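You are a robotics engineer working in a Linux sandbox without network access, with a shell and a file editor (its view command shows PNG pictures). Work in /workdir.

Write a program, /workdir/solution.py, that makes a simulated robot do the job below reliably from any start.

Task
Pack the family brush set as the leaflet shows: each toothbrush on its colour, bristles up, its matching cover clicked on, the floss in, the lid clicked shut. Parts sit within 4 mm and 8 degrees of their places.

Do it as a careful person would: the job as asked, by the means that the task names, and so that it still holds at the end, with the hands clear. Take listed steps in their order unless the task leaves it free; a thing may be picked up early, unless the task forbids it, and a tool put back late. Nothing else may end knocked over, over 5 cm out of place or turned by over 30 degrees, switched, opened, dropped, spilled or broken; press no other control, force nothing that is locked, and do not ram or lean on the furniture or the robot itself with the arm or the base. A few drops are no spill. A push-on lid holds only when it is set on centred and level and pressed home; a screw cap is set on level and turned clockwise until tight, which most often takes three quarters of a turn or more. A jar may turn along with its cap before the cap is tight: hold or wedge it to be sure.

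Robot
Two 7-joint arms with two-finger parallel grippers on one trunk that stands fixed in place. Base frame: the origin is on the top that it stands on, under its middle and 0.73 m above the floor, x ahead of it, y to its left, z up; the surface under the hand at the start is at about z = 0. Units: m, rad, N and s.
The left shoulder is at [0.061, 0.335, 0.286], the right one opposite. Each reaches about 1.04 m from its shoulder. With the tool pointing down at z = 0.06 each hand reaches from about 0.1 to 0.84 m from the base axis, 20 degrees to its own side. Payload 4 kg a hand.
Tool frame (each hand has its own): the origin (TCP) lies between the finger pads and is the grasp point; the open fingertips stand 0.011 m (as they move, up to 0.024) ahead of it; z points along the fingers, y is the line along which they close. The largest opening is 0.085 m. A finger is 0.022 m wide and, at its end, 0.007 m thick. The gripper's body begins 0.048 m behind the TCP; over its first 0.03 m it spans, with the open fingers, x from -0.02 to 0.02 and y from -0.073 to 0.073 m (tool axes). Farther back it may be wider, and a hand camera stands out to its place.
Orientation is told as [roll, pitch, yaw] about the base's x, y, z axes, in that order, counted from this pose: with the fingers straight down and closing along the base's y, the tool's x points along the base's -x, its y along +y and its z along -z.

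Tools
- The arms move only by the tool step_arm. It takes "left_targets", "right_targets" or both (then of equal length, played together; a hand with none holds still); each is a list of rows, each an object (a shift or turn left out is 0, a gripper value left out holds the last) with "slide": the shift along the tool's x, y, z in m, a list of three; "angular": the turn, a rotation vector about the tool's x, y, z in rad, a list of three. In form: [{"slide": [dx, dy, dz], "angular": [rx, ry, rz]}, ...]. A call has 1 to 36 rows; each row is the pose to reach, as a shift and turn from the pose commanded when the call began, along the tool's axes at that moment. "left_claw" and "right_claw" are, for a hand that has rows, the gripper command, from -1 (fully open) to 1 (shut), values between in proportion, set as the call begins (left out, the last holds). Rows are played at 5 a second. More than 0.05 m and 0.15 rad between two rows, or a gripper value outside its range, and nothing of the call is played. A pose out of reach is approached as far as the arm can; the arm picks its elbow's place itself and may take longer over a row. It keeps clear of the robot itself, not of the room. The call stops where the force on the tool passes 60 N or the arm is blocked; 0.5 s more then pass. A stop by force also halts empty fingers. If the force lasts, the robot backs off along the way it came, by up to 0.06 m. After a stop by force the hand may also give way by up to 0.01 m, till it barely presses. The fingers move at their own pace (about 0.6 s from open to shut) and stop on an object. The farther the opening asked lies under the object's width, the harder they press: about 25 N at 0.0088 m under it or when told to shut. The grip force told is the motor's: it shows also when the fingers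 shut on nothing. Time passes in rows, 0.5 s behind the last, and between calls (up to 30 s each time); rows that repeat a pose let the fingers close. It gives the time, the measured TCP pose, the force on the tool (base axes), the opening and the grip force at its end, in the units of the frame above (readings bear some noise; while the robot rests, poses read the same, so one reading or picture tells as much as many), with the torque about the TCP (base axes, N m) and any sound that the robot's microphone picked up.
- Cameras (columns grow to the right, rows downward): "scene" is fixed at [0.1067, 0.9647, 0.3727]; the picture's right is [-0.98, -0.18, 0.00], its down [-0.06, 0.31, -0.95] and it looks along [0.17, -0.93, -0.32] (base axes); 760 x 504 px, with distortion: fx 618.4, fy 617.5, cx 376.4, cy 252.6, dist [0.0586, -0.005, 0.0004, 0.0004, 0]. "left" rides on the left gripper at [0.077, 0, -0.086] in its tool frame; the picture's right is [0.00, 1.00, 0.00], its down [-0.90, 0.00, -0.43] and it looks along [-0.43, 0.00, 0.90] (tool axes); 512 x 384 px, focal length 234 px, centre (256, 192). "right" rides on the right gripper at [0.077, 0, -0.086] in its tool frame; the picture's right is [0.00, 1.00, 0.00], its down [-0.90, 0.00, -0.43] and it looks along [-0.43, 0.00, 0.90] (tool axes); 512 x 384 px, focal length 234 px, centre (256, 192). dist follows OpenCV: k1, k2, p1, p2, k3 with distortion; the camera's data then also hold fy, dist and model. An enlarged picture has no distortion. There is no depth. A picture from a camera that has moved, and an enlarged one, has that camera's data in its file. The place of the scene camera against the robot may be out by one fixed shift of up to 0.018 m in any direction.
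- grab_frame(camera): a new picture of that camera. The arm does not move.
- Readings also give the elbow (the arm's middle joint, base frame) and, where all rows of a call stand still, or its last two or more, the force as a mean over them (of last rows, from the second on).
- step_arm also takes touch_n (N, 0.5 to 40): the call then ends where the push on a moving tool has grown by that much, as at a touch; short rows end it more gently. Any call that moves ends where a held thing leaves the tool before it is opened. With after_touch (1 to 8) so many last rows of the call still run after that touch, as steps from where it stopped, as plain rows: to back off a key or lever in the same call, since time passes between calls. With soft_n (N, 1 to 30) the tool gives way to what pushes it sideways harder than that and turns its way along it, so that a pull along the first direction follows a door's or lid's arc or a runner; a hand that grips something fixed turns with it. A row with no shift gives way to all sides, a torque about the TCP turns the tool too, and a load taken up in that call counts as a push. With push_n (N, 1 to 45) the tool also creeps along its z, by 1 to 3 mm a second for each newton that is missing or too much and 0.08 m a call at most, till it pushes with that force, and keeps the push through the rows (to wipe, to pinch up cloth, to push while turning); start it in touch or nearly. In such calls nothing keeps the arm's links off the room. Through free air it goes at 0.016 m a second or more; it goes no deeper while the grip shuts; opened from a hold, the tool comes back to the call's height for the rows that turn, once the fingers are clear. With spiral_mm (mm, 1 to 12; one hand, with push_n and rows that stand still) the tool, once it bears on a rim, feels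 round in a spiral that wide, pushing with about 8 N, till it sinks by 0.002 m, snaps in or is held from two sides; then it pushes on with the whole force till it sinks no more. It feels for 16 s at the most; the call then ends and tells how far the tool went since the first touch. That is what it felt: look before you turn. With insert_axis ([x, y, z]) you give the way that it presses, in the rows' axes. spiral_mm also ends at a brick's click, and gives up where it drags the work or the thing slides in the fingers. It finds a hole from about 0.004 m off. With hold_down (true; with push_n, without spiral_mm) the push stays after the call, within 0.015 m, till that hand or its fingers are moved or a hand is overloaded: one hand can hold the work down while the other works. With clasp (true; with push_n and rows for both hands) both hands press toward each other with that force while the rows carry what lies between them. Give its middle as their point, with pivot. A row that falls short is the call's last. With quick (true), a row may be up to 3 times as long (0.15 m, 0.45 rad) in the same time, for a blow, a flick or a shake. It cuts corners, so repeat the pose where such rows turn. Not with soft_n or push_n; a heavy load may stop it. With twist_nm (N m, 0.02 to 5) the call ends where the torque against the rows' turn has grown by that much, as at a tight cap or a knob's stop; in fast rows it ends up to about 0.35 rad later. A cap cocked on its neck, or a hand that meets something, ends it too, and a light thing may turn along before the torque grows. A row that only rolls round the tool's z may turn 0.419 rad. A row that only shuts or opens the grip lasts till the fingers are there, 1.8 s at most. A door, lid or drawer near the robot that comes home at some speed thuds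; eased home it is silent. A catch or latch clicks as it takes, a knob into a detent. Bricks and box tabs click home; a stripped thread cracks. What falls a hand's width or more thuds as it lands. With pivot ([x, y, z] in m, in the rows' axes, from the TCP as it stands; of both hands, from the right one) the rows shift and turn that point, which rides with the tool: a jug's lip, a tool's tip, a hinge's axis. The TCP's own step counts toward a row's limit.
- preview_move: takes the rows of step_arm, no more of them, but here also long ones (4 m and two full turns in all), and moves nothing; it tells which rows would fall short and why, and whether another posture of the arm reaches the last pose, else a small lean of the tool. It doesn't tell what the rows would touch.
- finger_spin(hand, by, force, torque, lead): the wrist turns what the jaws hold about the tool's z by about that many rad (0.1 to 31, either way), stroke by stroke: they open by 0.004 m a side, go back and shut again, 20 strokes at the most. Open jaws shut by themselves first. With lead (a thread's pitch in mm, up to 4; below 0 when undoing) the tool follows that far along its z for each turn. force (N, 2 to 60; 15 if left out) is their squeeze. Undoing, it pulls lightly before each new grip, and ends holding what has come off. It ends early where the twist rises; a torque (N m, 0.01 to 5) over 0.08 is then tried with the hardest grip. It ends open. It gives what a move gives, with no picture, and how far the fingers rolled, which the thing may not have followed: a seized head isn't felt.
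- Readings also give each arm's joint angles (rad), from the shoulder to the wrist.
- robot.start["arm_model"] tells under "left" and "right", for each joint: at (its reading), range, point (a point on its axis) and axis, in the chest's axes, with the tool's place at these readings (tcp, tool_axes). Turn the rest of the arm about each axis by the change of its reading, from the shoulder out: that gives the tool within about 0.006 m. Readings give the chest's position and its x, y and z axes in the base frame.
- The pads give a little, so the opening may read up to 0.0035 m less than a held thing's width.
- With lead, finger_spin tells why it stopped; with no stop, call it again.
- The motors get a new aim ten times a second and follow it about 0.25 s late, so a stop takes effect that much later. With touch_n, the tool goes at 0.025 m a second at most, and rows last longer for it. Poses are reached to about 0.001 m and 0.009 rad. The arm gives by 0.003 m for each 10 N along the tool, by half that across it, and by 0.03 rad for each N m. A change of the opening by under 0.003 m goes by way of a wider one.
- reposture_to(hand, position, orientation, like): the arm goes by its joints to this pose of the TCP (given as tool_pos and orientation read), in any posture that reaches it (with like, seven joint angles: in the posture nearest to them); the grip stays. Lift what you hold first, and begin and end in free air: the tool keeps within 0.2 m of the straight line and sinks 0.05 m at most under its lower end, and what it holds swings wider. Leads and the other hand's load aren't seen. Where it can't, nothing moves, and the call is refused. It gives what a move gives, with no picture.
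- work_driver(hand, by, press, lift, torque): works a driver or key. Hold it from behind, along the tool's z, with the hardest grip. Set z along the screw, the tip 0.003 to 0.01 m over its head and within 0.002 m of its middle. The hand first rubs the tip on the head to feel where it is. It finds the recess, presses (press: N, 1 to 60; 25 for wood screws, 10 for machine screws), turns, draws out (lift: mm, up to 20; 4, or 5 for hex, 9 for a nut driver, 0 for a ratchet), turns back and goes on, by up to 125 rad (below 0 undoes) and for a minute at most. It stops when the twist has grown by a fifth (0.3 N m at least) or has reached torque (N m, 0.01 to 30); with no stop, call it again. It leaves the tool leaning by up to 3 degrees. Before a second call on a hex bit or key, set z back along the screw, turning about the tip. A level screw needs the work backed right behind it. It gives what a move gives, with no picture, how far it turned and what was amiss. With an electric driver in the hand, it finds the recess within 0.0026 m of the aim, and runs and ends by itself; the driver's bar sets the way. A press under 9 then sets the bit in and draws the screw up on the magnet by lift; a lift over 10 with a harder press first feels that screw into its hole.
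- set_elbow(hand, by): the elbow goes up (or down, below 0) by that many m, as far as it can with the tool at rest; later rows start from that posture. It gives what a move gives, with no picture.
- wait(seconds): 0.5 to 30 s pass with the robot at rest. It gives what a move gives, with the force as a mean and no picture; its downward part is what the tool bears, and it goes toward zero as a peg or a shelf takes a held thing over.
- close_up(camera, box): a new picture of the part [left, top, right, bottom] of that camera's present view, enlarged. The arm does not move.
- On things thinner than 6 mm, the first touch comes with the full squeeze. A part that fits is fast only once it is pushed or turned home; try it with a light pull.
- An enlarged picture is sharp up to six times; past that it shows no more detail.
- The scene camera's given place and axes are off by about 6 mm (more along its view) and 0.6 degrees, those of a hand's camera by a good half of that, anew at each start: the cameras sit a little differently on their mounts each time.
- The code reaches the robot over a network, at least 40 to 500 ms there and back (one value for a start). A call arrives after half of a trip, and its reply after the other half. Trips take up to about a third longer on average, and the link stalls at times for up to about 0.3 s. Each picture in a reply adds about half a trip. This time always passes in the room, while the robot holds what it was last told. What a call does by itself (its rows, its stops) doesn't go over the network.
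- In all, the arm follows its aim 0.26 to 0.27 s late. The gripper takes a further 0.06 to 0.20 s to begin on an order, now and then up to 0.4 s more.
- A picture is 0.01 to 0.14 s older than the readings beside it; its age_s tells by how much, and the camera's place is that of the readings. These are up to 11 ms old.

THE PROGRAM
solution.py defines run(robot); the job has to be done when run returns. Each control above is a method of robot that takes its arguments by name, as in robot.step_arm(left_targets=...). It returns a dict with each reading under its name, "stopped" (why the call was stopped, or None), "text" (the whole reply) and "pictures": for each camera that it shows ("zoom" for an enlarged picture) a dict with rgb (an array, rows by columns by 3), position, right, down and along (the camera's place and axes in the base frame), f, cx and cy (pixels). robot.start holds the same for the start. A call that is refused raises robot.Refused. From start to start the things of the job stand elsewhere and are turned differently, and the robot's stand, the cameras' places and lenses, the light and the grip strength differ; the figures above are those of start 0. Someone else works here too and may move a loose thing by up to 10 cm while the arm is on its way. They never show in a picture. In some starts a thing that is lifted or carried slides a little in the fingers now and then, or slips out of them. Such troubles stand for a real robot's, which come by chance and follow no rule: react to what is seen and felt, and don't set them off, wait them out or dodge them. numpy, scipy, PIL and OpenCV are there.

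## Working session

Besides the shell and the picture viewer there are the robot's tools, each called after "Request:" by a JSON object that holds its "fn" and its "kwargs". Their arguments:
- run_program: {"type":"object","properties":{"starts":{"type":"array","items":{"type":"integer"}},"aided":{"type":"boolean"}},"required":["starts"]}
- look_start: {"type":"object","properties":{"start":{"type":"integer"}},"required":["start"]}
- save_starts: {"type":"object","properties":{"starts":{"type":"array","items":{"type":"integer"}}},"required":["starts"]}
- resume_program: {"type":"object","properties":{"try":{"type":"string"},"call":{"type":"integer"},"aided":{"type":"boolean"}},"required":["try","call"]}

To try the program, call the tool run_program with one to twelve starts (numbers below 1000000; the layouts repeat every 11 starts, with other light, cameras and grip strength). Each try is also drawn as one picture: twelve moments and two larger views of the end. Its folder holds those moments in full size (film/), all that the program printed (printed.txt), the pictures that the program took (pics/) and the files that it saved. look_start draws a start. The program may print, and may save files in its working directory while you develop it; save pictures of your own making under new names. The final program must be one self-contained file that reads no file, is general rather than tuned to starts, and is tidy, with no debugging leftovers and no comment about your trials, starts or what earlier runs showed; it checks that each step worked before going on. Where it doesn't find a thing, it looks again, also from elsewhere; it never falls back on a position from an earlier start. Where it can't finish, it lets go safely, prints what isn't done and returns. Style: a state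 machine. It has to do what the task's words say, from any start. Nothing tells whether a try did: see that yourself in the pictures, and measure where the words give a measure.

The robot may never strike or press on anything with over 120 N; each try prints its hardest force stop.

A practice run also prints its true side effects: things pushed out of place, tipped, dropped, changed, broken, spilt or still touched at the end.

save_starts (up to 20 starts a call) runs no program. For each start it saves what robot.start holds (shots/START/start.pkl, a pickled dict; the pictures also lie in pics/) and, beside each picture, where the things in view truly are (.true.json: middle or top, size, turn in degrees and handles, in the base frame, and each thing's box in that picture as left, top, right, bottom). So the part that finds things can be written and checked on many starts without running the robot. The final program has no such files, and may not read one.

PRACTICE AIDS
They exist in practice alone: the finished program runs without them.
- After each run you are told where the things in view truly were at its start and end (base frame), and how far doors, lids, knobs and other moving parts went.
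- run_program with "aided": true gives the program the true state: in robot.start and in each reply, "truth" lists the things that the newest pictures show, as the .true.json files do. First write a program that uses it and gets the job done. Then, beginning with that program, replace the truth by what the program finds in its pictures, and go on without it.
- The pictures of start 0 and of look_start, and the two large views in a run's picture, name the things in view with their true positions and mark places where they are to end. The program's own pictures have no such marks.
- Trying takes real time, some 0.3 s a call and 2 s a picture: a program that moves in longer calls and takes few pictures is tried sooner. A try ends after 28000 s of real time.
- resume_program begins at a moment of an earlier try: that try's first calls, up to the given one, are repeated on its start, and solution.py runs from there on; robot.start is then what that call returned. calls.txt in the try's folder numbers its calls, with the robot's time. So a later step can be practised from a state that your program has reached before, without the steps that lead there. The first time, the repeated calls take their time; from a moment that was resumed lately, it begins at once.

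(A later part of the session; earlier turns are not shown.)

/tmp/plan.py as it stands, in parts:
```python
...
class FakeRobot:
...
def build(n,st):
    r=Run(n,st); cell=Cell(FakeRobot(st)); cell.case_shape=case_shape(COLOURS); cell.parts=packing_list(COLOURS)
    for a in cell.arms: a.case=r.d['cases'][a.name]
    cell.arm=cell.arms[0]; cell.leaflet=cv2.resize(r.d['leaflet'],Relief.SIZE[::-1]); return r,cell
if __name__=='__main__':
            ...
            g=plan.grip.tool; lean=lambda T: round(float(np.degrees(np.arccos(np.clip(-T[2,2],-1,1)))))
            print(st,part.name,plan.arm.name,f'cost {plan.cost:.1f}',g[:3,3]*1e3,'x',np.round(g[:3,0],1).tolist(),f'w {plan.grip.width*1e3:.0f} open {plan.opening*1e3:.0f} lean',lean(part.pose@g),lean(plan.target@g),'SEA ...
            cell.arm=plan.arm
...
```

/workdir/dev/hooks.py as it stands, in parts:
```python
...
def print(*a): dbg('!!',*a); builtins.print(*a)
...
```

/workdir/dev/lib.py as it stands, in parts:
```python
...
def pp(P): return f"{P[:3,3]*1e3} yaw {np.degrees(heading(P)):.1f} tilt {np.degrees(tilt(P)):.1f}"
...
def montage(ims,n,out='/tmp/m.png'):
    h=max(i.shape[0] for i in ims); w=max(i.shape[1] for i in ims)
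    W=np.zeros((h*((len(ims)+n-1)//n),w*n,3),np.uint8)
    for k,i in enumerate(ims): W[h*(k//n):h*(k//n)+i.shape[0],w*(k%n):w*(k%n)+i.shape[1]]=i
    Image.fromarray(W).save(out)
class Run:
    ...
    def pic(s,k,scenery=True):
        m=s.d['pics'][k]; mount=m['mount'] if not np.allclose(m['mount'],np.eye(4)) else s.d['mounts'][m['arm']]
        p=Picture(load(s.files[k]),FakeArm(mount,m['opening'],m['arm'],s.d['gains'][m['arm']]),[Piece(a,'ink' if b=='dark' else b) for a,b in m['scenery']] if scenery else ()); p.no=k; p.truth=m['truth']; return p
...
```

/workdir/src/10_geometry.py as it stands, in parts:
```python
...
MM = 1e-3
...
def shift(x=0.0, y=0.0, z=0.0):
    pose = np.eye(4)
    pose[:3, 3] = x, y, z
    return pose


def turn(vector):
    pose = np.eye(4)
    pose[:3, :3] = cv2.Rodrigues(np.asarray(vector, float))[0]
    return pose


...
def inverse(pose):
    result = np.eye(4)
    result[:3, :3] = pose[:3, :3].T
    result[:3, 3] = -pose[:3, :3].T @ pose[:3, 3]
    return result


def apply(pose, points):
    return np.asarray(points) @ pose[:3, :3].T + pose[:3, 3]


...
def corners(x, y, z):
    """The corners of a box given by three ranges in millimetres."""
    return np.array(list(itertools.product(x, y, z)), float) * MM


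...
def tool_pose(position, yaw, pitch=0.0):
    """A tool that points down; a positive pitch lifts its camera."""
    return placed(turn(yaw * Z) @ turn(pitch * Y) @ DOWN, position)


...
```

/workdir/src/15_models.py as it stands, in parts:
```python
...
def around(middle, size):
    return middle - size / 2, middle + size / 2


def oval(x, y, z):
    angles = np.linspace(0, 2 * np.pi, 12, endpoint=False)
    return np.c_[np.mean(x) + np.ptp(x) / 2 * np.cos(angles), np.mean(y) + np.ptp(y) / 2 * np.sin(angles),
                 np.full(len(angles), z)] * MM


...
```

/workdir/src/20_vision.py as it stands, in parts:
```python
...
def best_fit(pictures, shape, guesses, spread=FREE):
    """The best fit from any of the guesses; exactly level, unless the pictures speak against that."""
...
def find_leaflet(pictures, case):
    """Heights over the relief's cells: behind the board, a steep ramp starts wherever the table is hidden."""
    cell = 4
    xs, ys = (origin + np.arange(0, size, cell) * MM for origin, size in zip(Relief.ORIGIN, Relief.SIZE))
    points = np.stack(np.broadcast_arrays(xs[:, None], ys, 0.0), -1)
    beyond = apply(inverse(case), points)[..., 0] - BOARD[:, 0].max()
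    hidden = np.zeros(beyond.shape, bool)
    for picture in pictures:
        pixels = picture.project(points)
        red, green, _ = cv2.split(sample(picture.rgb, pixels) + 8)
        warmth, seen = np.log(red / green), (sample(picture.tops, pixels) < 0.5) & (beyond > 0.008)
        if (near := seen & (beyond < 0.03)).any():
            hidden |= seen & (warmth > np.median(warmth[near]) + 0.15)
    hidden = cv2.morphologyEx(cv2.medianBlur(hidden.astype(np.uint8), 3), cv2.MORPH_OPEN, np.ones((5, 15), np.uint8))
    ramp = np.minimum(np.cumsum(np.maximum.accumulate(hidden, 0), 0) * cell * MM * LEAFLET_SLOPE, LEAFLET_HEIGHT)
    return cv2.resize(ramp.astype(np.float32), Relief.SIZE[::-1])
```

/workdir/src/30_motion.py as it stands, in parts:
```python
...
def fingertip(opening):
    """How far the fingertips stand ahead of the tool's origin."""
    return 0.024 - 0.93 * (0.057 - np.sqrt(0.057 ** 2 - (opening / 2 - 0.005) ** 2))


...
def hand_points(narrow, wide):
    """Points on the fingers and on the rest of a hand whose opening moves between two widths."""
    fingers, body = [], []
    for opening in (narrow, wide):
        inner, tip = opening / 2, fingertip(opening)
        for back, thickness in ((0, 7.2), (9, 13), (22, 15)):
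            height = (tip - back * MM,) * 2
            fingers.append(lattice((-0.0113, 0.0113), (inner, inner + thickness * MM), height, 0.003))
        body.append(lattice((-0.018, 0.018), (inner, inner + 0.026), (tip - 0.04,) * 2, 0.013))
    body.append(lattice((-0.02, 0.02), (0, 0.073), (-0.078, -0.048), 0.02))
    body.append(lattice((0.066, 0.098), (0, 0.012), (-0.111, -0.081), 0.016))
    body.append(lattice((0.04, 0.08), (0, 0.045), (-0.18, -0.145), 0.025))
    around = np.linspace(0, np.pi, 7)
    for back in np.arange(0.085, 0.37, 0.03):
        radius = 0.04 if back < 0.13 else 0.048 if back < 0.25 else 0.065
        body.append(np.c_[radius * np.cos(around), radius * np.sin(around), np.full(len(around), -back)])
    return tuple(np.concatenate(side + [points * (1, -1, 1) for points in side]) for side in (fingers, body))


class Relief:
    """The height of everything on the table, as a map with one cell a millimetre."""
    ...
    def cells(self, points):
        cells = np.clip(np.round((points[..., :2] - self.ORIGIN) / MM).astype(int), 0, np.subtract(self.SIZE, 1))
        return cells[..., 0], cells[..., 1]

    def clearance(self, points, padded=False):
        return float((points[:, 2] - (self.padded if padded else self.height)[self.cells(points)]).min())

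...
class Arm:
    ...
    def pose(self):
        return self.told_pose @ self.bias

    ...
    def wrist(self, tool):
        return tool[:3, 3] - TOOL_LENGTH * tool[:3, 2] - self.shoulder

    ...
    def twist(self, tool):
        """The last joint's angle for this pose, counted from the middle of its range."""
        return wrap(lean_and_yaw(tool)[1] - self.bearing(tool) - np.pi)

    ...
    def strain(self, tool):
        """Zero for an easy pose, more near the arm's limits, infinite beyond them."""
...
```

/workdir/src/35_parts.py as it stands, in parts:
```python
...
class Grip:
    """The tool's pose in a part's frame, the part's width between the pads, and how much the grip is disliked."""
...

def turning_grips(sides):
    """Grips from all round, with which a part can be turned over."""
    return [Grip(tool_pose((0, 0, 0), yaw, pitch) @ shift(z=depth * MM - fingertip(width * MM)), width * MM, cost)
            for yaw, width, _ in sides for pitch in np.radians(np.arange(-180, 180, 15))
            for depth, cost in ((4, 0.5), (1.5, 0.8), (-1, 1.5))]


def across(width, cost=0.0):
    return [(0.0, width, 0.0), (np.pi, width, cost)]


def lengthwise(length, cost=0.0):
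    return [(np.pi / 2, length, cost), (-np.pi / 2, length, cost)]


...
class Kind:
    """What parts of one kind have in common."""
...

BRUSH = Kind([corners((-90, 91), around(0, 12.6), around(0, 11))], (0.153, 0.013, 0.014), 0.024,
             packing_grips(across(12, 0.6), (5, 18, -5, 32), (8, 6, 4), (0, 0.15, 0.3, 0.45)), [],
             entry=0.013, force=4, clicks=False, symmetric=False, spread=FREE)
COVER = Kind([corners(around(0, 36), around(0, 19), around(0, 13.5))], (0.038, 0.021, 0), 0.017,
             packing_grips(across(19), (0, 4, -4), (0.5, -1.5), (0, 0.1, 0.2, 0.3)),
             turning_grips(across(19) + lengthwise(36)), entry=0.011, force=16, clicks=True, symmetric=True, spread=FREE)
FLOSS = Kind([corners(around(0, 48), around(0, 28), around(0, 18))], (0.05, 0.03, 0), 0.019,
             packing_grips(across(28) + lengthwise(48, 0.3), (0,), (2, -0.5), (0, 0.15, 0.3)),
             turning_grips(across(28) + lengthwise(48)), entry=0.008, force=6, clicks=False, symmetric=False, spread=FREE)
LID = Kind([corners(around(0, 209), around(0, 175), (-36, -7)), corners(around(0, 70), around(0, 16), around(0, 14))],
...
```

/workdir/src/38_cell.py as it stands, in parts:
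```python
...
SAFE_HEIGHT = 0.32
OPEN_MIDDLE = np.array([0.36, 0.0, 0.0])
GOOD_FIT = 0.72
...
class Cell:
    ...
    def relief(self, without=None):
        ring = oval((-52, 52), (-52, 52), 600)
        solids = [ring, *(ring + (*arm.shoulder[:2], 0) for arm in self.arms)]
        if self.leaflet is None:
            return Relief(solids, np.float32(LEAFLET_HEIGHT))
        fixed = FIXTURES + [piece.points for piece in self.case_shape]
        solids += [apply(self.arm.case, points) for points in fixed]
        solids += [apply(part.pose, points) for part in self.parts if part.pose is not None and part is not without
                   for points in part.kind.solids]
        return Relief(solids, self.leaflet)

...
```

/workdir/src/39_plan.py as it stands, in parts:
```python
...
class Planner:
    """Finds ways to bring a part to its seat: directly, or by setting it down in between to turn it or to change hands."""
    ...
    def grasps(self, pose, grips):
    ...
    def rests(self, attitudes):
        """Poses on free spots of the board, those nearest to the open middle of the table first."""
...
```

```bash
cd /workdir; cat > /tmp/b.py <<'E'
sys_path=__import__('sys').path.insert(0,'/tmp')
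from plan import *
import collections
for st,name in ((0,'blue cover'),(1,'floss'),(3,'orange cover'),(3,'green cover'),(7,'green brush'),(7,'green cover')):
    r,cell=build(15,st); P={p.name:p for p in cell.parts}
    for e in r.log: P[e['name']].pose=best_fit([r.pic(k) for k in e['pics']],P[e['name']].shape,e['guesses'],P[e['name']].kind.spread).pose
    if st==7: P['green brush'].pose=shift(.165,.379,.026)@turn(np.pi/2*Z)
    part=P[name]; pl=Planner(cell,part); print(st,name,pp(part.pose),'grasps',len(pl.grasps(part.pose,part.kind.grips+part.kind.turning)),'rests',len(pl.rests([np.zeros(3)])))
    rows=[]
    for g in part.kind.grips+part.kind.turning:
        tool=part.pose@g.tool; lean=np.degrees(np.arccos(np.clip(-tool[2,2],-1,1)))
        if lean>60: continue
        f,b=hand_points(round(g.width,3),round(g.width+.005,3)); B=apply(tool,b); cl=B[:,2]-pl.relief.padded[pl.relief.cells(B)]
        rows.append((min(pl.relief.clearance(apply(tool,f))-.001,cl.min(),0)+min(0,*[max(-.05*(not np.isfinite(a.strain(tool))) for a in cell.arms)]),f"w{g.width*1e3:.0f} lean {lean:.0f} back {-tool[:3,2]} fing {pl.relief.clearance(apply(tool,f))*1e3:.0f} body {cl.min()*1e3:.0f} at {b[cl.argmin()]*1e3} reach {[int(np.linalg.norm(a.wrist(tool))*1e3) for a in cell.arms]} strain {[round(a.strain(tool),1) for a in cell.arms]} twist {[round(float(a.twist(tool)),1) for a in cell.arms]}"))
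    for _,t in sorted(rows,key=lambda r:-r[0])[:4]: print('   ',t)
E
./py /tmp/b.py
```

```text
0 blue cover [148.11 123.05   9.17] yaw -39.8 tilt 89.9 grasps 0 rests 72
    w36 lean 0 back [-0.  0.  1.] fing -1 body 18 at [-18.  -31.  -17.4] reach [234, 468] strain [inf, 0.3] twist [-1.1, 2.6]
    w36 lean 0 back [-0.  0.  1.] fing -1 body 18 at [ 18.   31.  -17.4] reach [234, 468] strain [inf, 0.0] twist [2.1, -0.5]
    w36 lean 0 back [-0.  0.  1.] fing -3 body 15 at [-18.  -31.  -17.4] reach [234, 468] strain [inf, 0.3] twist [-1.1, 2.6]
    w36 lean 0 back [-0.  0.  1.] fing -3 body 15 at [ 18.   31.  -17.4] reach [234, 468] strain [inf, 0.0] twist [2.1, -0.5]
1 floss [ 84.77 231.41   8.18] yaw -174.8 tilt 0.0 grasps 0 rests 72
    w28 lean 45 back [0.7  0.06 0.71] fing 1 body 20 at [-18.    40.   -16.66] reach [277, 641] strain [1.1, 0.0] twist [-2.7, 2.1]
    w28 lean 45 back [0.7  0.06 0.71] fing -1 body 19 at [-18.    40.   -16.66] reach [275, 640] strain [1.1, 0.0] twist [-2.7, 2.1]
    w28 lean 45 back [0.7  0.06 0.71] fing -3 body 17 at [-18.    40.   -16.66] reach [274, 639] strain [1.2, 0.0] twist [-2.7, 2.1]
    w28 lean 45 back [0.7  0.06 0.71] fing 1 body -12 at [ 98.   0. -96.] reach [277, 641] strain [0.5, 0.0] twist [0.4, -1.1]
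3 orange cover [464.54 198.06   9.37] yaw -78.1 tilt 90.8 grasps 0 rests 72
    w36 lean 59 back [-0.84 -0.18  0.51] fing -11 body -5 at [-40.   0. -85.] reach [253, 500] strain [inf, 0.0] twist [1.2, -1.1]
    w36 lean 59 back [-0.84 -0.18  0.51] fing -18 body -7 at [-40.   0. -85.] reach [254, 501] strain [inf, 0.0] twist [1.2, -1.1]
    w36 lean 44 back [-0.68 -0.15  0.72] fing -18 body 12 at [-18.   44.  -17.4] reach [256, 516] strain [inf, 0.0] twist [1.0, -1.0]
    w36 lean 44 back [-0.68 -0.15  0.72] fing -18 body -19 at [ 98.   0. -81.] reach [256, 516] strain [inf, 0.0] twist [-2.1, 2.1]
3 green cover [ 464.34 -226.71    9.01] yaw -70.1 tilt 89.7 grasps 0 rests 72
    w36 lean 15 back [0.23 0.1  0.97] fing 1 body 35 at [  6.   44.  -17.4] reach [715, 501] strain [0.9, inf] twist [-2.0, -3.1]
    w36 lean 1 back [-0.01  0.01  1.  ] fing -1 body 35 at [ 18.   44.  -17.4] reach [688, 417] strain [0.0, inf] twist [-1.8, -3.1]
    w36 lean 15 back [0.23 0.1  0.97] fing -1 body 33 at [  6.   44.  -17.4] reach [715, 500] strain [0.9, inf] twist [-2.0, -3.1]
    w36 lean 1 back [-0.01  0.01  1.  ] fing -3 body 32 at [ 18.   44.  -17.4] reach [688, 416] strain [0.0, inf] twist [-1.8, -3.1]
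7 green brush [165. 379.  26.] yaw 90.0 tilt 0.0 grasps 0 rests 12
    w12 lean 26 back [0.   0.43 0.9 ] fing 7 body 36 at [-18.     6.   -16.01] reach [223, 869] strain [inf, inf] twist [-2.6, -3.0]
    w12 lean 26 back [0.   0.43 0.9 ] fing 9 body 38 at [-18.     6.   -16.01] reach [223, 869] strain [inf, inf] twist [-2.6, -3.0]
    w12 lean 26 back [0.   0.43 0.9 ] fing 11 body 40 at [-18.     6.   -16.01] reach [224, 869] strain [inf, inf] twist [-2.6, -3.0]
    w12 lean 17 back [0.   0.3  0.96] fing 7 body 27 at [-18.     6.   -16.01] reach [199, 836] strain [inf, inf] twist [-2.6, -3.0]
7 green cover [412.77 127.13  10.36] yaw -44.5 tilt 35.5 grasps 0 rests 72
    w36 lean 10 back [-0.11 -0.12  0.99] fing -1 body 23 at [ 18.  -31.  -17.4] reach [404, 525] strain [0.0, 0.0] twist [1.5, -0.1]
    w36 lean 10 back [-0.11 -0.12  0.99] fing -1 body 23 at [-18.   31.  -17.4] reach [404, 525] strain [0.0, inf] twist [-1.7, 3.0]
    w36 lean 10 back [-0.11 -0.12  0.99] fing -3 body 21 at [ 18.  -31.  -17.4] reach [404, 525] strain [0.0, 0.0] twist [1.5, -0.1]
    w36 lean 10 back [-0.11 -0.12  0.99] fing -3 body 21 at [-18.   31.  -17.4] reach [404, 525] strain [0.0, inf] twist [-1.7, 3.0]
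```

```bash
cd /workdir; cat > /tmp/c.py <<'E'
sys_path=__import__('sys').path.insert(0,'/tmp')
from plan import *
ims=[]
for st in (0,1,3,7):
    r,cell=build(15,st); P={p.name:p for p in cell.parts}
    for e in r.log: P[e['name']].pose=e['pose']
    h=cell.relief().height[100:900,300:1600]
    im=cv2.applyColorMap(np.clip(np.sqrt(h/.3)*255,0,255).astype(np.uint8),cv2.COLORMAP_TURBO)[::-1,::-1,::-1]
    ims.append(cv2.resize(np.ascontiguousarray(im),(650,400)))
r=Run(15,3)
for k in (0,1): ims.append(cv2.resize(np.clip(r.pic(k).rgb,0,255).astype(np.uint8),(533,400)))
montage(ims,2)
m=FakeRobot(0).start['arm_model']['left']; print(m['range'])
E
./py /tmp/c.py
```

```text
[[-3.05433, 3.05433], [-2.19911, 2.19911], [-3.05433, 3.05433], [0.03491, 2.53073], [-3.05433, 3.05433], [-2.04204, 2.04204], [-3.05433, 3.05433]]
```

View /tmp/m.png

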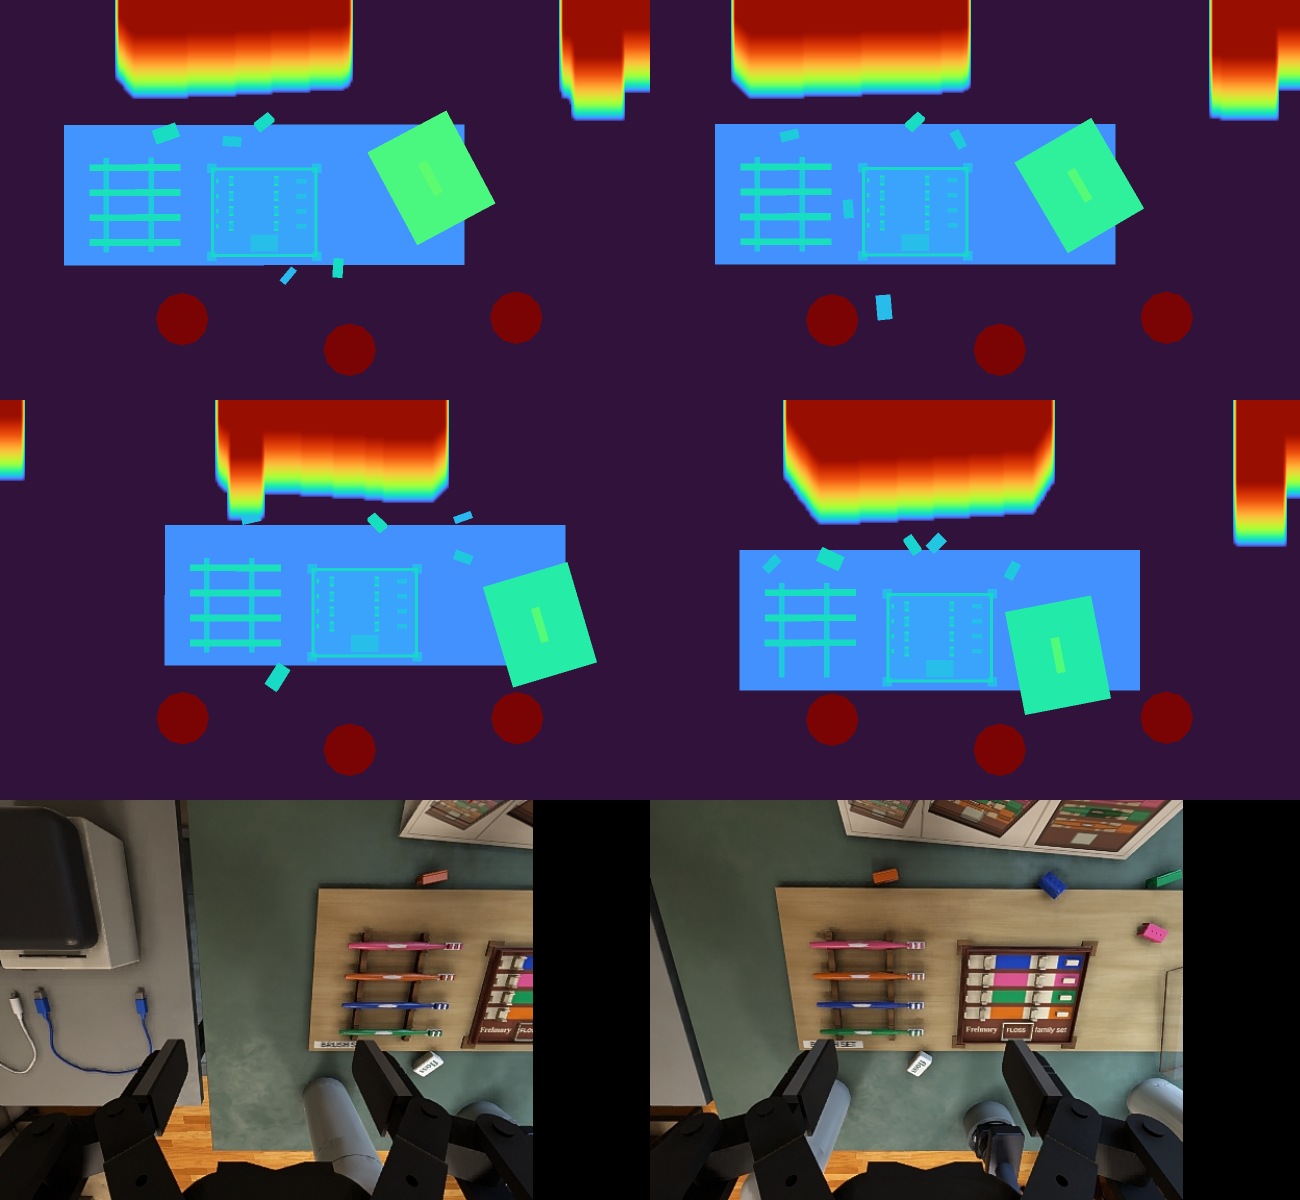

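```bash
cd /workdir; python - <<'E'
s=open('src/20_vision.py').read()
s=s.replace('''            hidden |= seen & (warmth > np.median(warmth[near]) + 0.15)
    hidden = cv2.morphologyEx(cv2.medianBlur(hidden.astype(np.uint8), 3), cv2.MORPH_OPEN, np.ones((5, 15), np.uint8))
''','''            warm = cv2.medianBlur((seen & (warmth > np.median(warmth[near]) + 0.15)).astype(np.uint8), 3)
            hidden |= cv2.morphologyEx(warm, cv2.MORPH_OPEN, np.ones((5, 21), np.uint8)) > 0
''')
open('src/20_vision.py','w').write(s)
s=open('src/38_cell.py').read()
s=s.replace('''        ring = oval((-52, 52), (-52, 52), 600)
        solids = [ring, *(ring + (*arm.shoulder[:2], 0) for arm in self.arms)]
''','''        solids = [oval(around(0, width), around(0, width), height) + (*foot[:2], 0) for width, height in POSTS
                  for foot in (np.zeros(3), *(arm.shoulder for arm in self.arms))]
''')
s=s.replace("OPEN_MIDDLE =","POSTS = ((96, 150), (56, 600))      # widths and heights; higher up, the arms keep clear of the robot by themselves\nOPEN_MIDDLE =")
open('src/38_cell.py','w').write(s)
s=open('src/35_parts.py').read()
a=s.index('def turning_grips'); b=s.index('def across(')
s=s[:a]+'''def turning_grips(sides, box):
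    """Grips from all round, with which a part can be turned over or taken from a tight spot."""
    grips = []
    for (yaw, width, _), pitch in itertools.product(sides, np.radians(np.arange(-180, 180, 15))):
        tool = tool_pose((0, 0, 0), yaw, pitch)
        pad = apply(inverse(tool), box * (1 - 0.3 * np.abs(tool[:3, 2])))[:, 2].min() / MM
        for (depth, cost), aside in itertools.product(((4, 0.5), (1.5, 0.7), (-1, 1.2), (-3.5, 2.0)), (0, 6, -6)):
            if depth - pad > 2.5:
                grips.append(Grip(tool @ shift(aside * MM, 0, depth * MM - fingertip(width * MM)), width * MM,
                                  cost + 0.15 * abs(aside)))
    return grips


'''+s[b:]
s=s.replace("COVER = Kind([corners(around(0, 36), around(0, 19), around(0, 13.5))], ","COVER = Kind([COVER_BOX], ").replace("FLOSS = Kind([corners(around(0, 48), around(0, 28), around(0, 18))], ","FLOSS = Kind([FLOSS_BOX], ")
s=s.replace("BRUSH = Kind(","COVER_BOX, FLOSS_BOX = (corners(*(around(0, side) for side in size)) for size in ((36, 19, 13.5), (48, 28, 18)))\nBRUSH = Kind(")
s=s.replace("lengthwise(36))","lengthwise(36), COVER_BOX)").replace("lengthwise(48))","lengthwise(48), FLOSS_BOX)")
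open('src/35_parts.py','w').write(s)
s=open('/tmp/plan.py').read()
s=s.replace("cell.leaflet=cv2.resize(r.d['leaflet'],Relief.SIZE[::-1])","cell.leaflet=find_leaflet([r.pic(k) for k in range(4)],cell.arm.case)")
s=s.replace("            print(st,part.name,plan.arm.name","            if not plan.seats or plan.cost>1.5: print(st,part.name,plan.arm.name")
open('/tmp/plan.py','w').write(s)
E
./py /tmp/plan.py
```

```text
0 green brush right cost 1.7 [-2.09  0.   18.17] x [1.0, -0.0, 0.3] w 12 open 28 lean 17 17 SEAT 0.1s
0 blue brush left cost 1.8 [12.09  0.   22.17] x [-1.0, 0.0, 0.3] w 12 open 28 lean 17 17 SEAT 0.1s
0 orange cover left cost 1.2 [11.17  0.   19.34] x [-0.9, 0.0, 0.5] w 19 open 35 lean 3 15 aside [369.63  10.94  21.96] yaw 0.0 tilt 15.0 3.8s
0 pink cover left cost 0.9 [-0.    5.46 20.38] x [-0.0, 1.0, -0.3] w 36 open 52 lean 18 15 aside [369.63  10.94  17.53] yaw 0.0 tilt 0.0 3.5s
0 blue cover right cost 5.0 [ 0.  26.1  0. ] x [-0.0, -0.0, 1.0] w 36 open 52 lean 0 62 aside [409.63  10.95  21.2 ] yaw 30.0 tilt 28.0 1.3s
0 floss left cost 2.0 [-0.    3.13 22.88] x [-0.0, 1.0, -0.1] w 48 open 64 lean 9 9 SEAT 0.0s
1 green brush right cost 1.7 [-2.09  0.   18.17] x [1.0, -0.0, 0.3] w 12 open 28 lean 17 17 SEAT 0.1s
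1 blue brush left cost 1.6 [12.09  0.   22.17] x [-1.0, 0.0, 0.3] w 12 open 28 lean 17 17 SEAT 0.1s
1 pink cover left cost 1.1 [ 9.92  0.   17.18] x [-0.9, 0.0, 0.5] w 19 open 35 lean 19 15 aside [371.01   8.87  21.74] yaw 0.0 tilt 15.0 3.7s
1 floss right cost 2.4 [ 0.    9.73 16.86] x [-0.0, -0.9, 0.5] w 48 open 64 lean 30 30 aside [371.01   8.87  19.56] yaw 30.0 tilt 0.0 2.9s
3 blue brush right cost 1.5 [ 5.    0.   19.99] x [1.0, -0.0, 0.0] w 12 open 28 lean 0 0 SEAT 0.2s
3 orange cover left cost 4.0 [ -0.   -22.8    6.11] x [-0.0, -0.3, -1.0] w 36 open 52 lean 16 47 aside [410.11   9.91  20.83] yaw -0.0 tilt 28.0 1.8s
3 green cover left cost 4.3 [ -0.   -19.52   0.98] x [0.0, 0.3, -1.0] w 36 open 46 lean 15 15 aside [409.19   9.52  20.01] yaw 0.0 tilt 90.0 22.1s
3 green cover left cost 2.5 [ -0.   -18.28  10.55] x [-0.0, -0.5, -0.9] w 36 open 52 lean 30 32 aside [409.19   9.52  20.93] yaw -0.0 tilt 28.0 2.2s
3 blue cover left cost 1.6 [-15.79   0.    15.79] x [-0.7, 0.0, -0.7] w 19 open 35 lean 29 30 aside [409.19   9.52  21.69] yaw 0.0 tilt 15.0 4.0s
7 orange brush right cost 1.6 [ 1.41  0.   17.37] x [1.0, -0.0, 0.1] w 12 open 28 lean 9 9 SEAT 0.1s
7 green brush NONE
7 blue brush right cost 1.5 [ 1.41  0.   21.37] x [1.0, -0.0, 0.1] w 12 open 28 lean 9 9 SEAT 0.1s
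7 green cover left cost 2.6 [ -0.   -18.46  18.46] x [-0.0, -0.7, -0.7] w 36 open 52 lean 10 45 aside [359.19  40.14  17.23] yaw 0.0 tilt 0.0 2.1s
7 floss left cost 1.6 [-0.    3.13 22.88] x [-0.0, 1.0, -0.1] w 48 open 64 lean 9 9 SEAT 0.0s
```

```bash
cd /workdir; python - <<'E'
s=open('src/30_motion.py').read()
s=s.replace("(0, 0.073), (-0.078, -0.048)","(0, 0.063 + 0.12 * wide), (-0.078, -0.048)")
open('src/30_motion.py','w').write(s)
s=open('src/35_parts.py').read()
s=s.replace("(5, 18, -5, 32), (8, 6, 4), (0, 0.15, 0.3, 0.45))","(5, 16, -5, 27, 38), (8, 6, 4), (0, 0.15, 0.3, 0.45, 0.6, 0.75))")
open('src/35_parts.py','w').write(s)
E
./py /tmp/plan.py | grep brush; cat > build <<'E'
#!/bin/sh
cd /workdir; if [ "$1" = final ]; then cat src/* > solution.py; else cat src/* dev/hooks.py > solution.py; fi; python -m pyflakes solution.py 2>/dev/null; python -m py_compile solution.py
E
chmod +x build; ./build
```

```text
0 green brush right cost 1.7 [-2.09  0.   18.17] x [1.0, -0.0, 0.3] w 12 open 28 lean 17 17 SEAT 0.2s
0 blue brush left cost 1.8 [12.09  0.   22.17] x [-1.0, 0.0, 0.3] w 12 open 28 lean 17 17 SEAT 0.2s
1 green brush right cost 1.7 [-2.09  0.   18.17] x [1.0, -0.0, 0.3] w 12 open 28 lean 17 17 SEAT 0.2s
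1 blue brush left cost 1.6 [12.09  0.   22.17] x [-1.0, 0.0, 0.3] w 12 open 28 lean 17 17 SEAT 0.3s
3 blue brush right cost 1.5 [ 5.    0.   19.99] x [1.0, -0.0, 0.0] w 12 open 28 lean 0 0 SEAT 0.2s
7 orange brush right cost 1.6 [ 1.41  0.   17.37] x [1.0, -0.0, 0.1] w 12 open 28 lean 9 9 SEAT 0.2s
7 green brush right cost 2.5 [34.41  0.   17.37] x [1.0, -0.0, 0.1] w 12 open 28 lean 9 9 SEAT 0.1s
7 blue brush right cost 1.5 [ 1.41  0.   21.37] x [1.0, -0.0, 0.1] w 12 open 28 lean 9 9 SEAT 0.2s
```

Request:
{"fn": "run_program", "kwargs": {"starts": [0,1,3,7], "aided": true}}

```text
start 0: the program ran to its end; ended at 666 s after 590 calls; force stops 0; side effects: none; picture: runs/016_start0/film.png
truly, at the start (base frame, m): blue toothbrush middle [0.265, 0.429, 0.026], turned -90.0 degrees; pink toothbrush middle [0.365, 0.429, 0.026], turned -90.0 degrees; green toothbrush middle [0.215, 0.429, 0.026], turned -90.0 degrees; orange toothbrush middle [0.315, 0.429, 0.026], turned -90.0 degrees; floss dispenser middle [0.433, 0.367, 0.019], turned -70.0 degrees; blue head cover middle [0.149, 0.122, 0.01], turned 140.0 degrees; pink head cover middle [0.456, 0.17, 0.015], turned 127.0 degrees; green head cover middle [0.417, 0.235, 0.017], turned 87.0 degrees; orange head cover middle [0.164, 0.023, 0.015], turned 177.0 degrees; brush case lid middle [0.345, -0.161, 0.032], turned 28.0 degrees; brush case middle [0.275, 0.17, 0.019], turned -90.0 degrees; brush set board middle [0.31, 0.17, 0.012], turned -90.0 degrees; brush set leaflet middle [0.606, 0.216, 0.133], turned -87.0 degrees
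truly, at the end (base frame, m): blue toothbrush middle [0.338, 0.17, 0.026], turned -90.0 degrees; pink toothbrush middle [0.308, 0.17, 0.026], turned -90.0 degrees; green toothbrush middle [0.277, 0.17, 0.026], turned -90.0 degrees; orange toothbrush middle [0.247, 0.167, 0.026], turned -90.0 degrees; floss dispenser middle [0.433, 0.367, 0.019], turned -70.0 degrees; blue head cover middle [0.149, 0.122, 0.01], turned 140.0 degrees; pink head cover middle [0.456, 0.17, 0.015], turned 127.0 degrees; green head cover middle [0.417, 0.235, 0.017], turned 87.0 degrees; orange head cover middle [0.247, 0.09, 0.028], turned -91.0 degrees; brush case lid middle [0.345, -0.161, 0.032], turned 28.0 degrees
Could not put it in its place and press it home (orange brush): stopped in row 9 (left hand): the held thing left the tool; the commanded pose is now the measured one
Could not take it (orange brush): no grip reaches it
Could not take it (orange brush): no grip reaches it
Could not take it (orange brush): no grip reaches it
Could not take it (orange brush): no grip reaches it
Could not take it (orange brush): no grip reaches it
Could not take it (orange brush): no grip reaches it
Not packed: orange brush, orange cover, green cover, pink cover, blue cover, floss, lid.

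start 1: the program ran to its end; ended at 758 s after 655 calls; force stops 0; side effects: none; picture: runs/016_start1/film.png
truly, at the start (base frame, m): blue toothbrush middle [0.265, 0.429, 0.026], turned -90.0 degrees; pink toothbrush middle [0.365, 0.429, 0.026], turned -90.0 degrees; green toothbrush middle [0.215, 0.429, 0.026], turned -90.0 degrees; orange toothbrush middle [0.315, 0.429, 0.026], turned -90.0 degrees; floss dispenser middle [0.085, 0.231, 0.009], turned -175.0 degrees; blue head cover middle [0.42, 0.084, 0.017], turned 29.0 degrees; pink head cover middle [0.455, 0.171, 0.015], turned 133.0 degrees; green head cover middle [0.281, 0.304, 0.017], turned -176.0 degrees; orange head cover middle [0.428, 0.422, 0.017], turned 103.0 degrees; brush case lid middle [0.331, -0.159, 0.032], turned 30.0 degrees; brush set leaflet middle [0.603, 0.283, 0.133], turned -88.0 degrees; brush set board middle [0.31, 0.17, 0.012], turned -90.0 degrees; brush case middle [0.275, 0.17, 0.019], turned -90.0 degrees; slip printer middle [0.425, 0.94, 0.064], turned -90.0 degrees
truly, at the end (base frame, m): blue toothbrush middle [0.337, 0.169, 0.026], turned -90.0 degrees; pink toothbrush middle [0.307, 0.168, 0.026], turned -90.0 degrees; green toothbrush middle [0.278, 0.169, 0.026], turned -89.0 degrees; orange toothbrush middle [0.247, 0.143, 0.027], turned -91.0 degrees; floss dispenser middle [0.085, 0.231, 0.009], turned -175.0 degrees; blue head cover middle [0.42, 0.084, 0.017], turned 29.0 degrees; pink head cover middle [0.455, 0.171, 0.015], turned 133.0 degrees; green head cover middle [0.278, 0.093, 0.028], turned -89.0 degrees; orange head cover middle [0.246, 0.067, 0.031], turned -90.0 degrees; brush case lid middle [0.331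, -0.159, 0.032], turned 30.0 degrees
Could not put it in its place and press it home (orange cover): its brush is not where it was
Could not find a part and measure how it lies (orange brush): it is nowhere to be seen
Could not find a part and measure how it lies (orange brush): it is nowhere to be seen
Could not find a part and measure how it lies (orange brush): it is nowhere to be seen
Not packed: orange brush, orange cover, pink cover, blue cover, floss, lid.

start 3: the program ran to its end; ended at 527 s after 524 calls; force stops 0; side effects: none; picture: runs/016_start3/film.png
truly, at the start (base frame, m): blue toothbrush middle [0.265, 0.229, 0.026], turned -90.0 degrees; pink toothbrush middle [0.365, 0.229, 0.026], turned -90.0 degrees; green toothbrush middle [0.215, 0.229, 0.026], turned -90.0 degrees; orange toothbrush middle [0.315, 0.229, 0.026], turned -90.0 degrees; blue head cover middle [0.455, -0.054, 0.015], turned -135.0 degrees; pink head cover middle [0.386, -0.226, 0.017], turned 69.0 degrees; green head cover middle [0.465, -0.226, 0.01], turned 110.0 degrees; orange head cover middle [0.466, 0.199, 0.01], turned 102.0 degrees; brush case lid middle [0.248, -0.38, 0.03], turned -164.0 degrees; brush case middle [0.275, -0.03, 0.019], turned -90.0 degrees; brush set board middle [0.31, -0.03, 0.012], turned -90.0 degrees; brush set leaflet middle [0.603, 0.039, 0.133], turned -94.0 degrees; slip printer middle [0.425, 0.74, 0.064], turned -90.0 degrees; blue plug middle [0.258, 0.672, 0.006], turned -90.0 degrees
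truly, at the end (base frame, m): blue toothbrush middle [0.265, 0.229, 0.026], turned -90.0 degrees; pink toothbrush middle [0.365, 0.229, 0.026], turned -90.0 degrees; green toothbrush middle [0.278, -0.032, 0.026], turned -90.0 degrees; orange toothbrush middle [0.247, -0.031, 0.026], turned -90.0 degrees; blue head cover middle [0.455, -0.054, 0.015], turned -135.0 degrees; pink head cover middle [0.386, -0.226, 0.017], turned 69.0 degrees; green head cover middle [0.465, -0.226, 0.01], turned 110.0 degrees; orange head cover middle [0.466, 0.199, 0.01], turned 102.0 degrees; brush case lid middle [0.248, -0.38, 0.03], turned -164.0 degrees; blue plug middle [0.258, 0.672, 0.006], turned -90.0 degrees; slip printer middle [0.425, 0.74, 0.064], turned -90.0 degrees
rt by 15 mm and 0.01 rad
Could not let go and get clear after a setback (pink brush): the right arm fell short by 15 mm and 0.01 rad
Could not let go and get clear after a setback (pink brush): the right arm fell short by 20 mm and 0.00 rad
Could not let go and get clear after a setback (pink brush): the right arm fell short by 22 mm and 0.01 rad
Could not let go and get clear after a setback (pink brush): the right arm fell short by 21 mm and 0.01 rad
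Could not let go and get clear after a setback (pink brush): the right arm fell short by 21 mm and 0.00 rad
Could not let go and get clear after a setback (pink brush): the right arm fell short by 22 mm and 0.01 rad
Could not let go and get clear after a setback (pink brush): the right arm fell short by 22 mm and 0.01 rad
Could not let go and get clear after a setback (pink brush): the right arm fell short by 22 mm and 0.01 rad
Could not let go and get clear after a setback (pink brush): the right arm fell short by 23 mm and 0.01 rad
Could not let go and get clear after a setback (pink brush): the right arm fell short by 22 mm and 0.01 rad
Could not let go and get clear after a setback (pink brush): the right arm fell short by 22 mm and 0.01 rad
Could not let go and get clear after a setback (pink brush): the right arm fell short by 23 mm and 0.01 rad
Could not let go and get clear after a setback (pink brush): the right arm fell short by 24 mm and 0.00 rad
Could not let go and get clear after a setback (pink brush): the right arm fell short by 22 mm and 0.01 rad
Could not let go and get clear after a setback (pink brush): the right arm fell short by 22 mm and 0.01 rad
Could not let go and get clear after a setback (pink brush): the right arm fell short by 23 mm and 0.00 rad
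Could not let go and get clear after a setback (pink brush): the right arm fell short by 22 mm and 0.01 rad
Could not let go and get clear after a setback (pink brush): the right arm fell short by 23 mm and 0.01 rad
Could not let go and get clear after a setback (pink brush): the right arm fell short by 24 mm and 0.00 rad
Could not let go and get clear after a setback (pink brush): the right arm fell short by 24 mm and 0.01 rad
Could not let go and get clear after a setback (pink brush): the right arm fell short by 23 mm and 0.00 rad
Could not let go and get clear after a setback (pink brush): the right arm fell short by 24 mm and 0.01 rad
Not packed: pink brush, blue brush, orange cover, green cover, pink cover, blue cover, floss, lid.

start 7: the program ran to its end; ended at 1050 s after 993 calls; force stops 0; side effects: none; picture: runs/016_start7/film.png
truly, at the start (base frame, m): blue toothbrush middle [0.215, 0.379, 0.026], turned -90.0 degrees; pink toothbrush middle [0.315, 0.379, 0.026], turned -90.0 degrees; green toothbrush middle [0.165, 0.379, 0.026], turned -90.0 degrees; orange toothbrush middle [0.265, 0.379, 0.026], turned -90.0 degrees; floss dispenser middle [0.382, 0.339, 0.019], turned -115.0 degrees; blue head cover middle [0.411, 0.175, 0.013], turned 35.0 degrees; pink head cover middle [0.359, -0.025, 0.017], turned 151.0 degrees; green head cover middle [0.414, 0.127, 0.011], turned -44.0 degrees; orange head cover middle [0.372, 0.456, 0.017], turned -44.0 degrees; brush case lid middle [0.193, -0.116, 0.032], turned -169.0 degrees; brush set leaflet middle [0.557, 0.148, 0.133], turned -87.0 degrees; brush set board middle [0.26, 0.12, 0.012], turned -90.0 degrees; brush case middle [0.225, 0.12, 0.019], turned -90.0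 degrees; slip printer middle [0.375, 0.89, 0.064], turned -90.0 degrees
truly, at the end (base frame, m): blue toothbrush middle [0.288, 0.118, 0.026], turned -90.0 degrees; pink toothbrush middle [0.259, 0.119, 0.026], turned -90.0 degrees; green toothbrush middle [0.228, 0.12, 0.026], turned -91.0 degrees; orange toothbrush middle [0.198, 0.119, 0.026], turned -91.0 degrees; floss dispenser middle [0.164, 0.121, 0.023], turned -90.0 degrees; blue head cover middle [0.289, 0.041, 0.028], turned 90.0 degrees; pink head cover middle [0.258, 0.043, 0.028], turned 89.0 degrees; green head cover middle [0.227, 0.043, 0.028], turned -92.0 degrees; orange head cover middle [0.197, 0.042, 0.028], turned 90.0 degrees; brush case lid middle [0.225, 0.121, 0.036], turned 90.0 degrees
Could not take it (green brush): no grip reaches it
Could not take it (green cover): it is no longer where it was
Could not put it in its place and press it home (pink cover): it has slid too far in the fingers
Could not find a part and measure how it lies (pink brush): it is nowhere to be seen
Could not put it in its place and press it home (blue cover): it has slid too far in the fingers
Could not find a part and measure how it lies (blue brush): it is nowhere to be seen
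Could not put it in its place and press it home (floss): stopped in row 3 (left hand): the held thing left the tool; the commanded pose is now the measured one
The set is packed and the lid has clicked shut.
```

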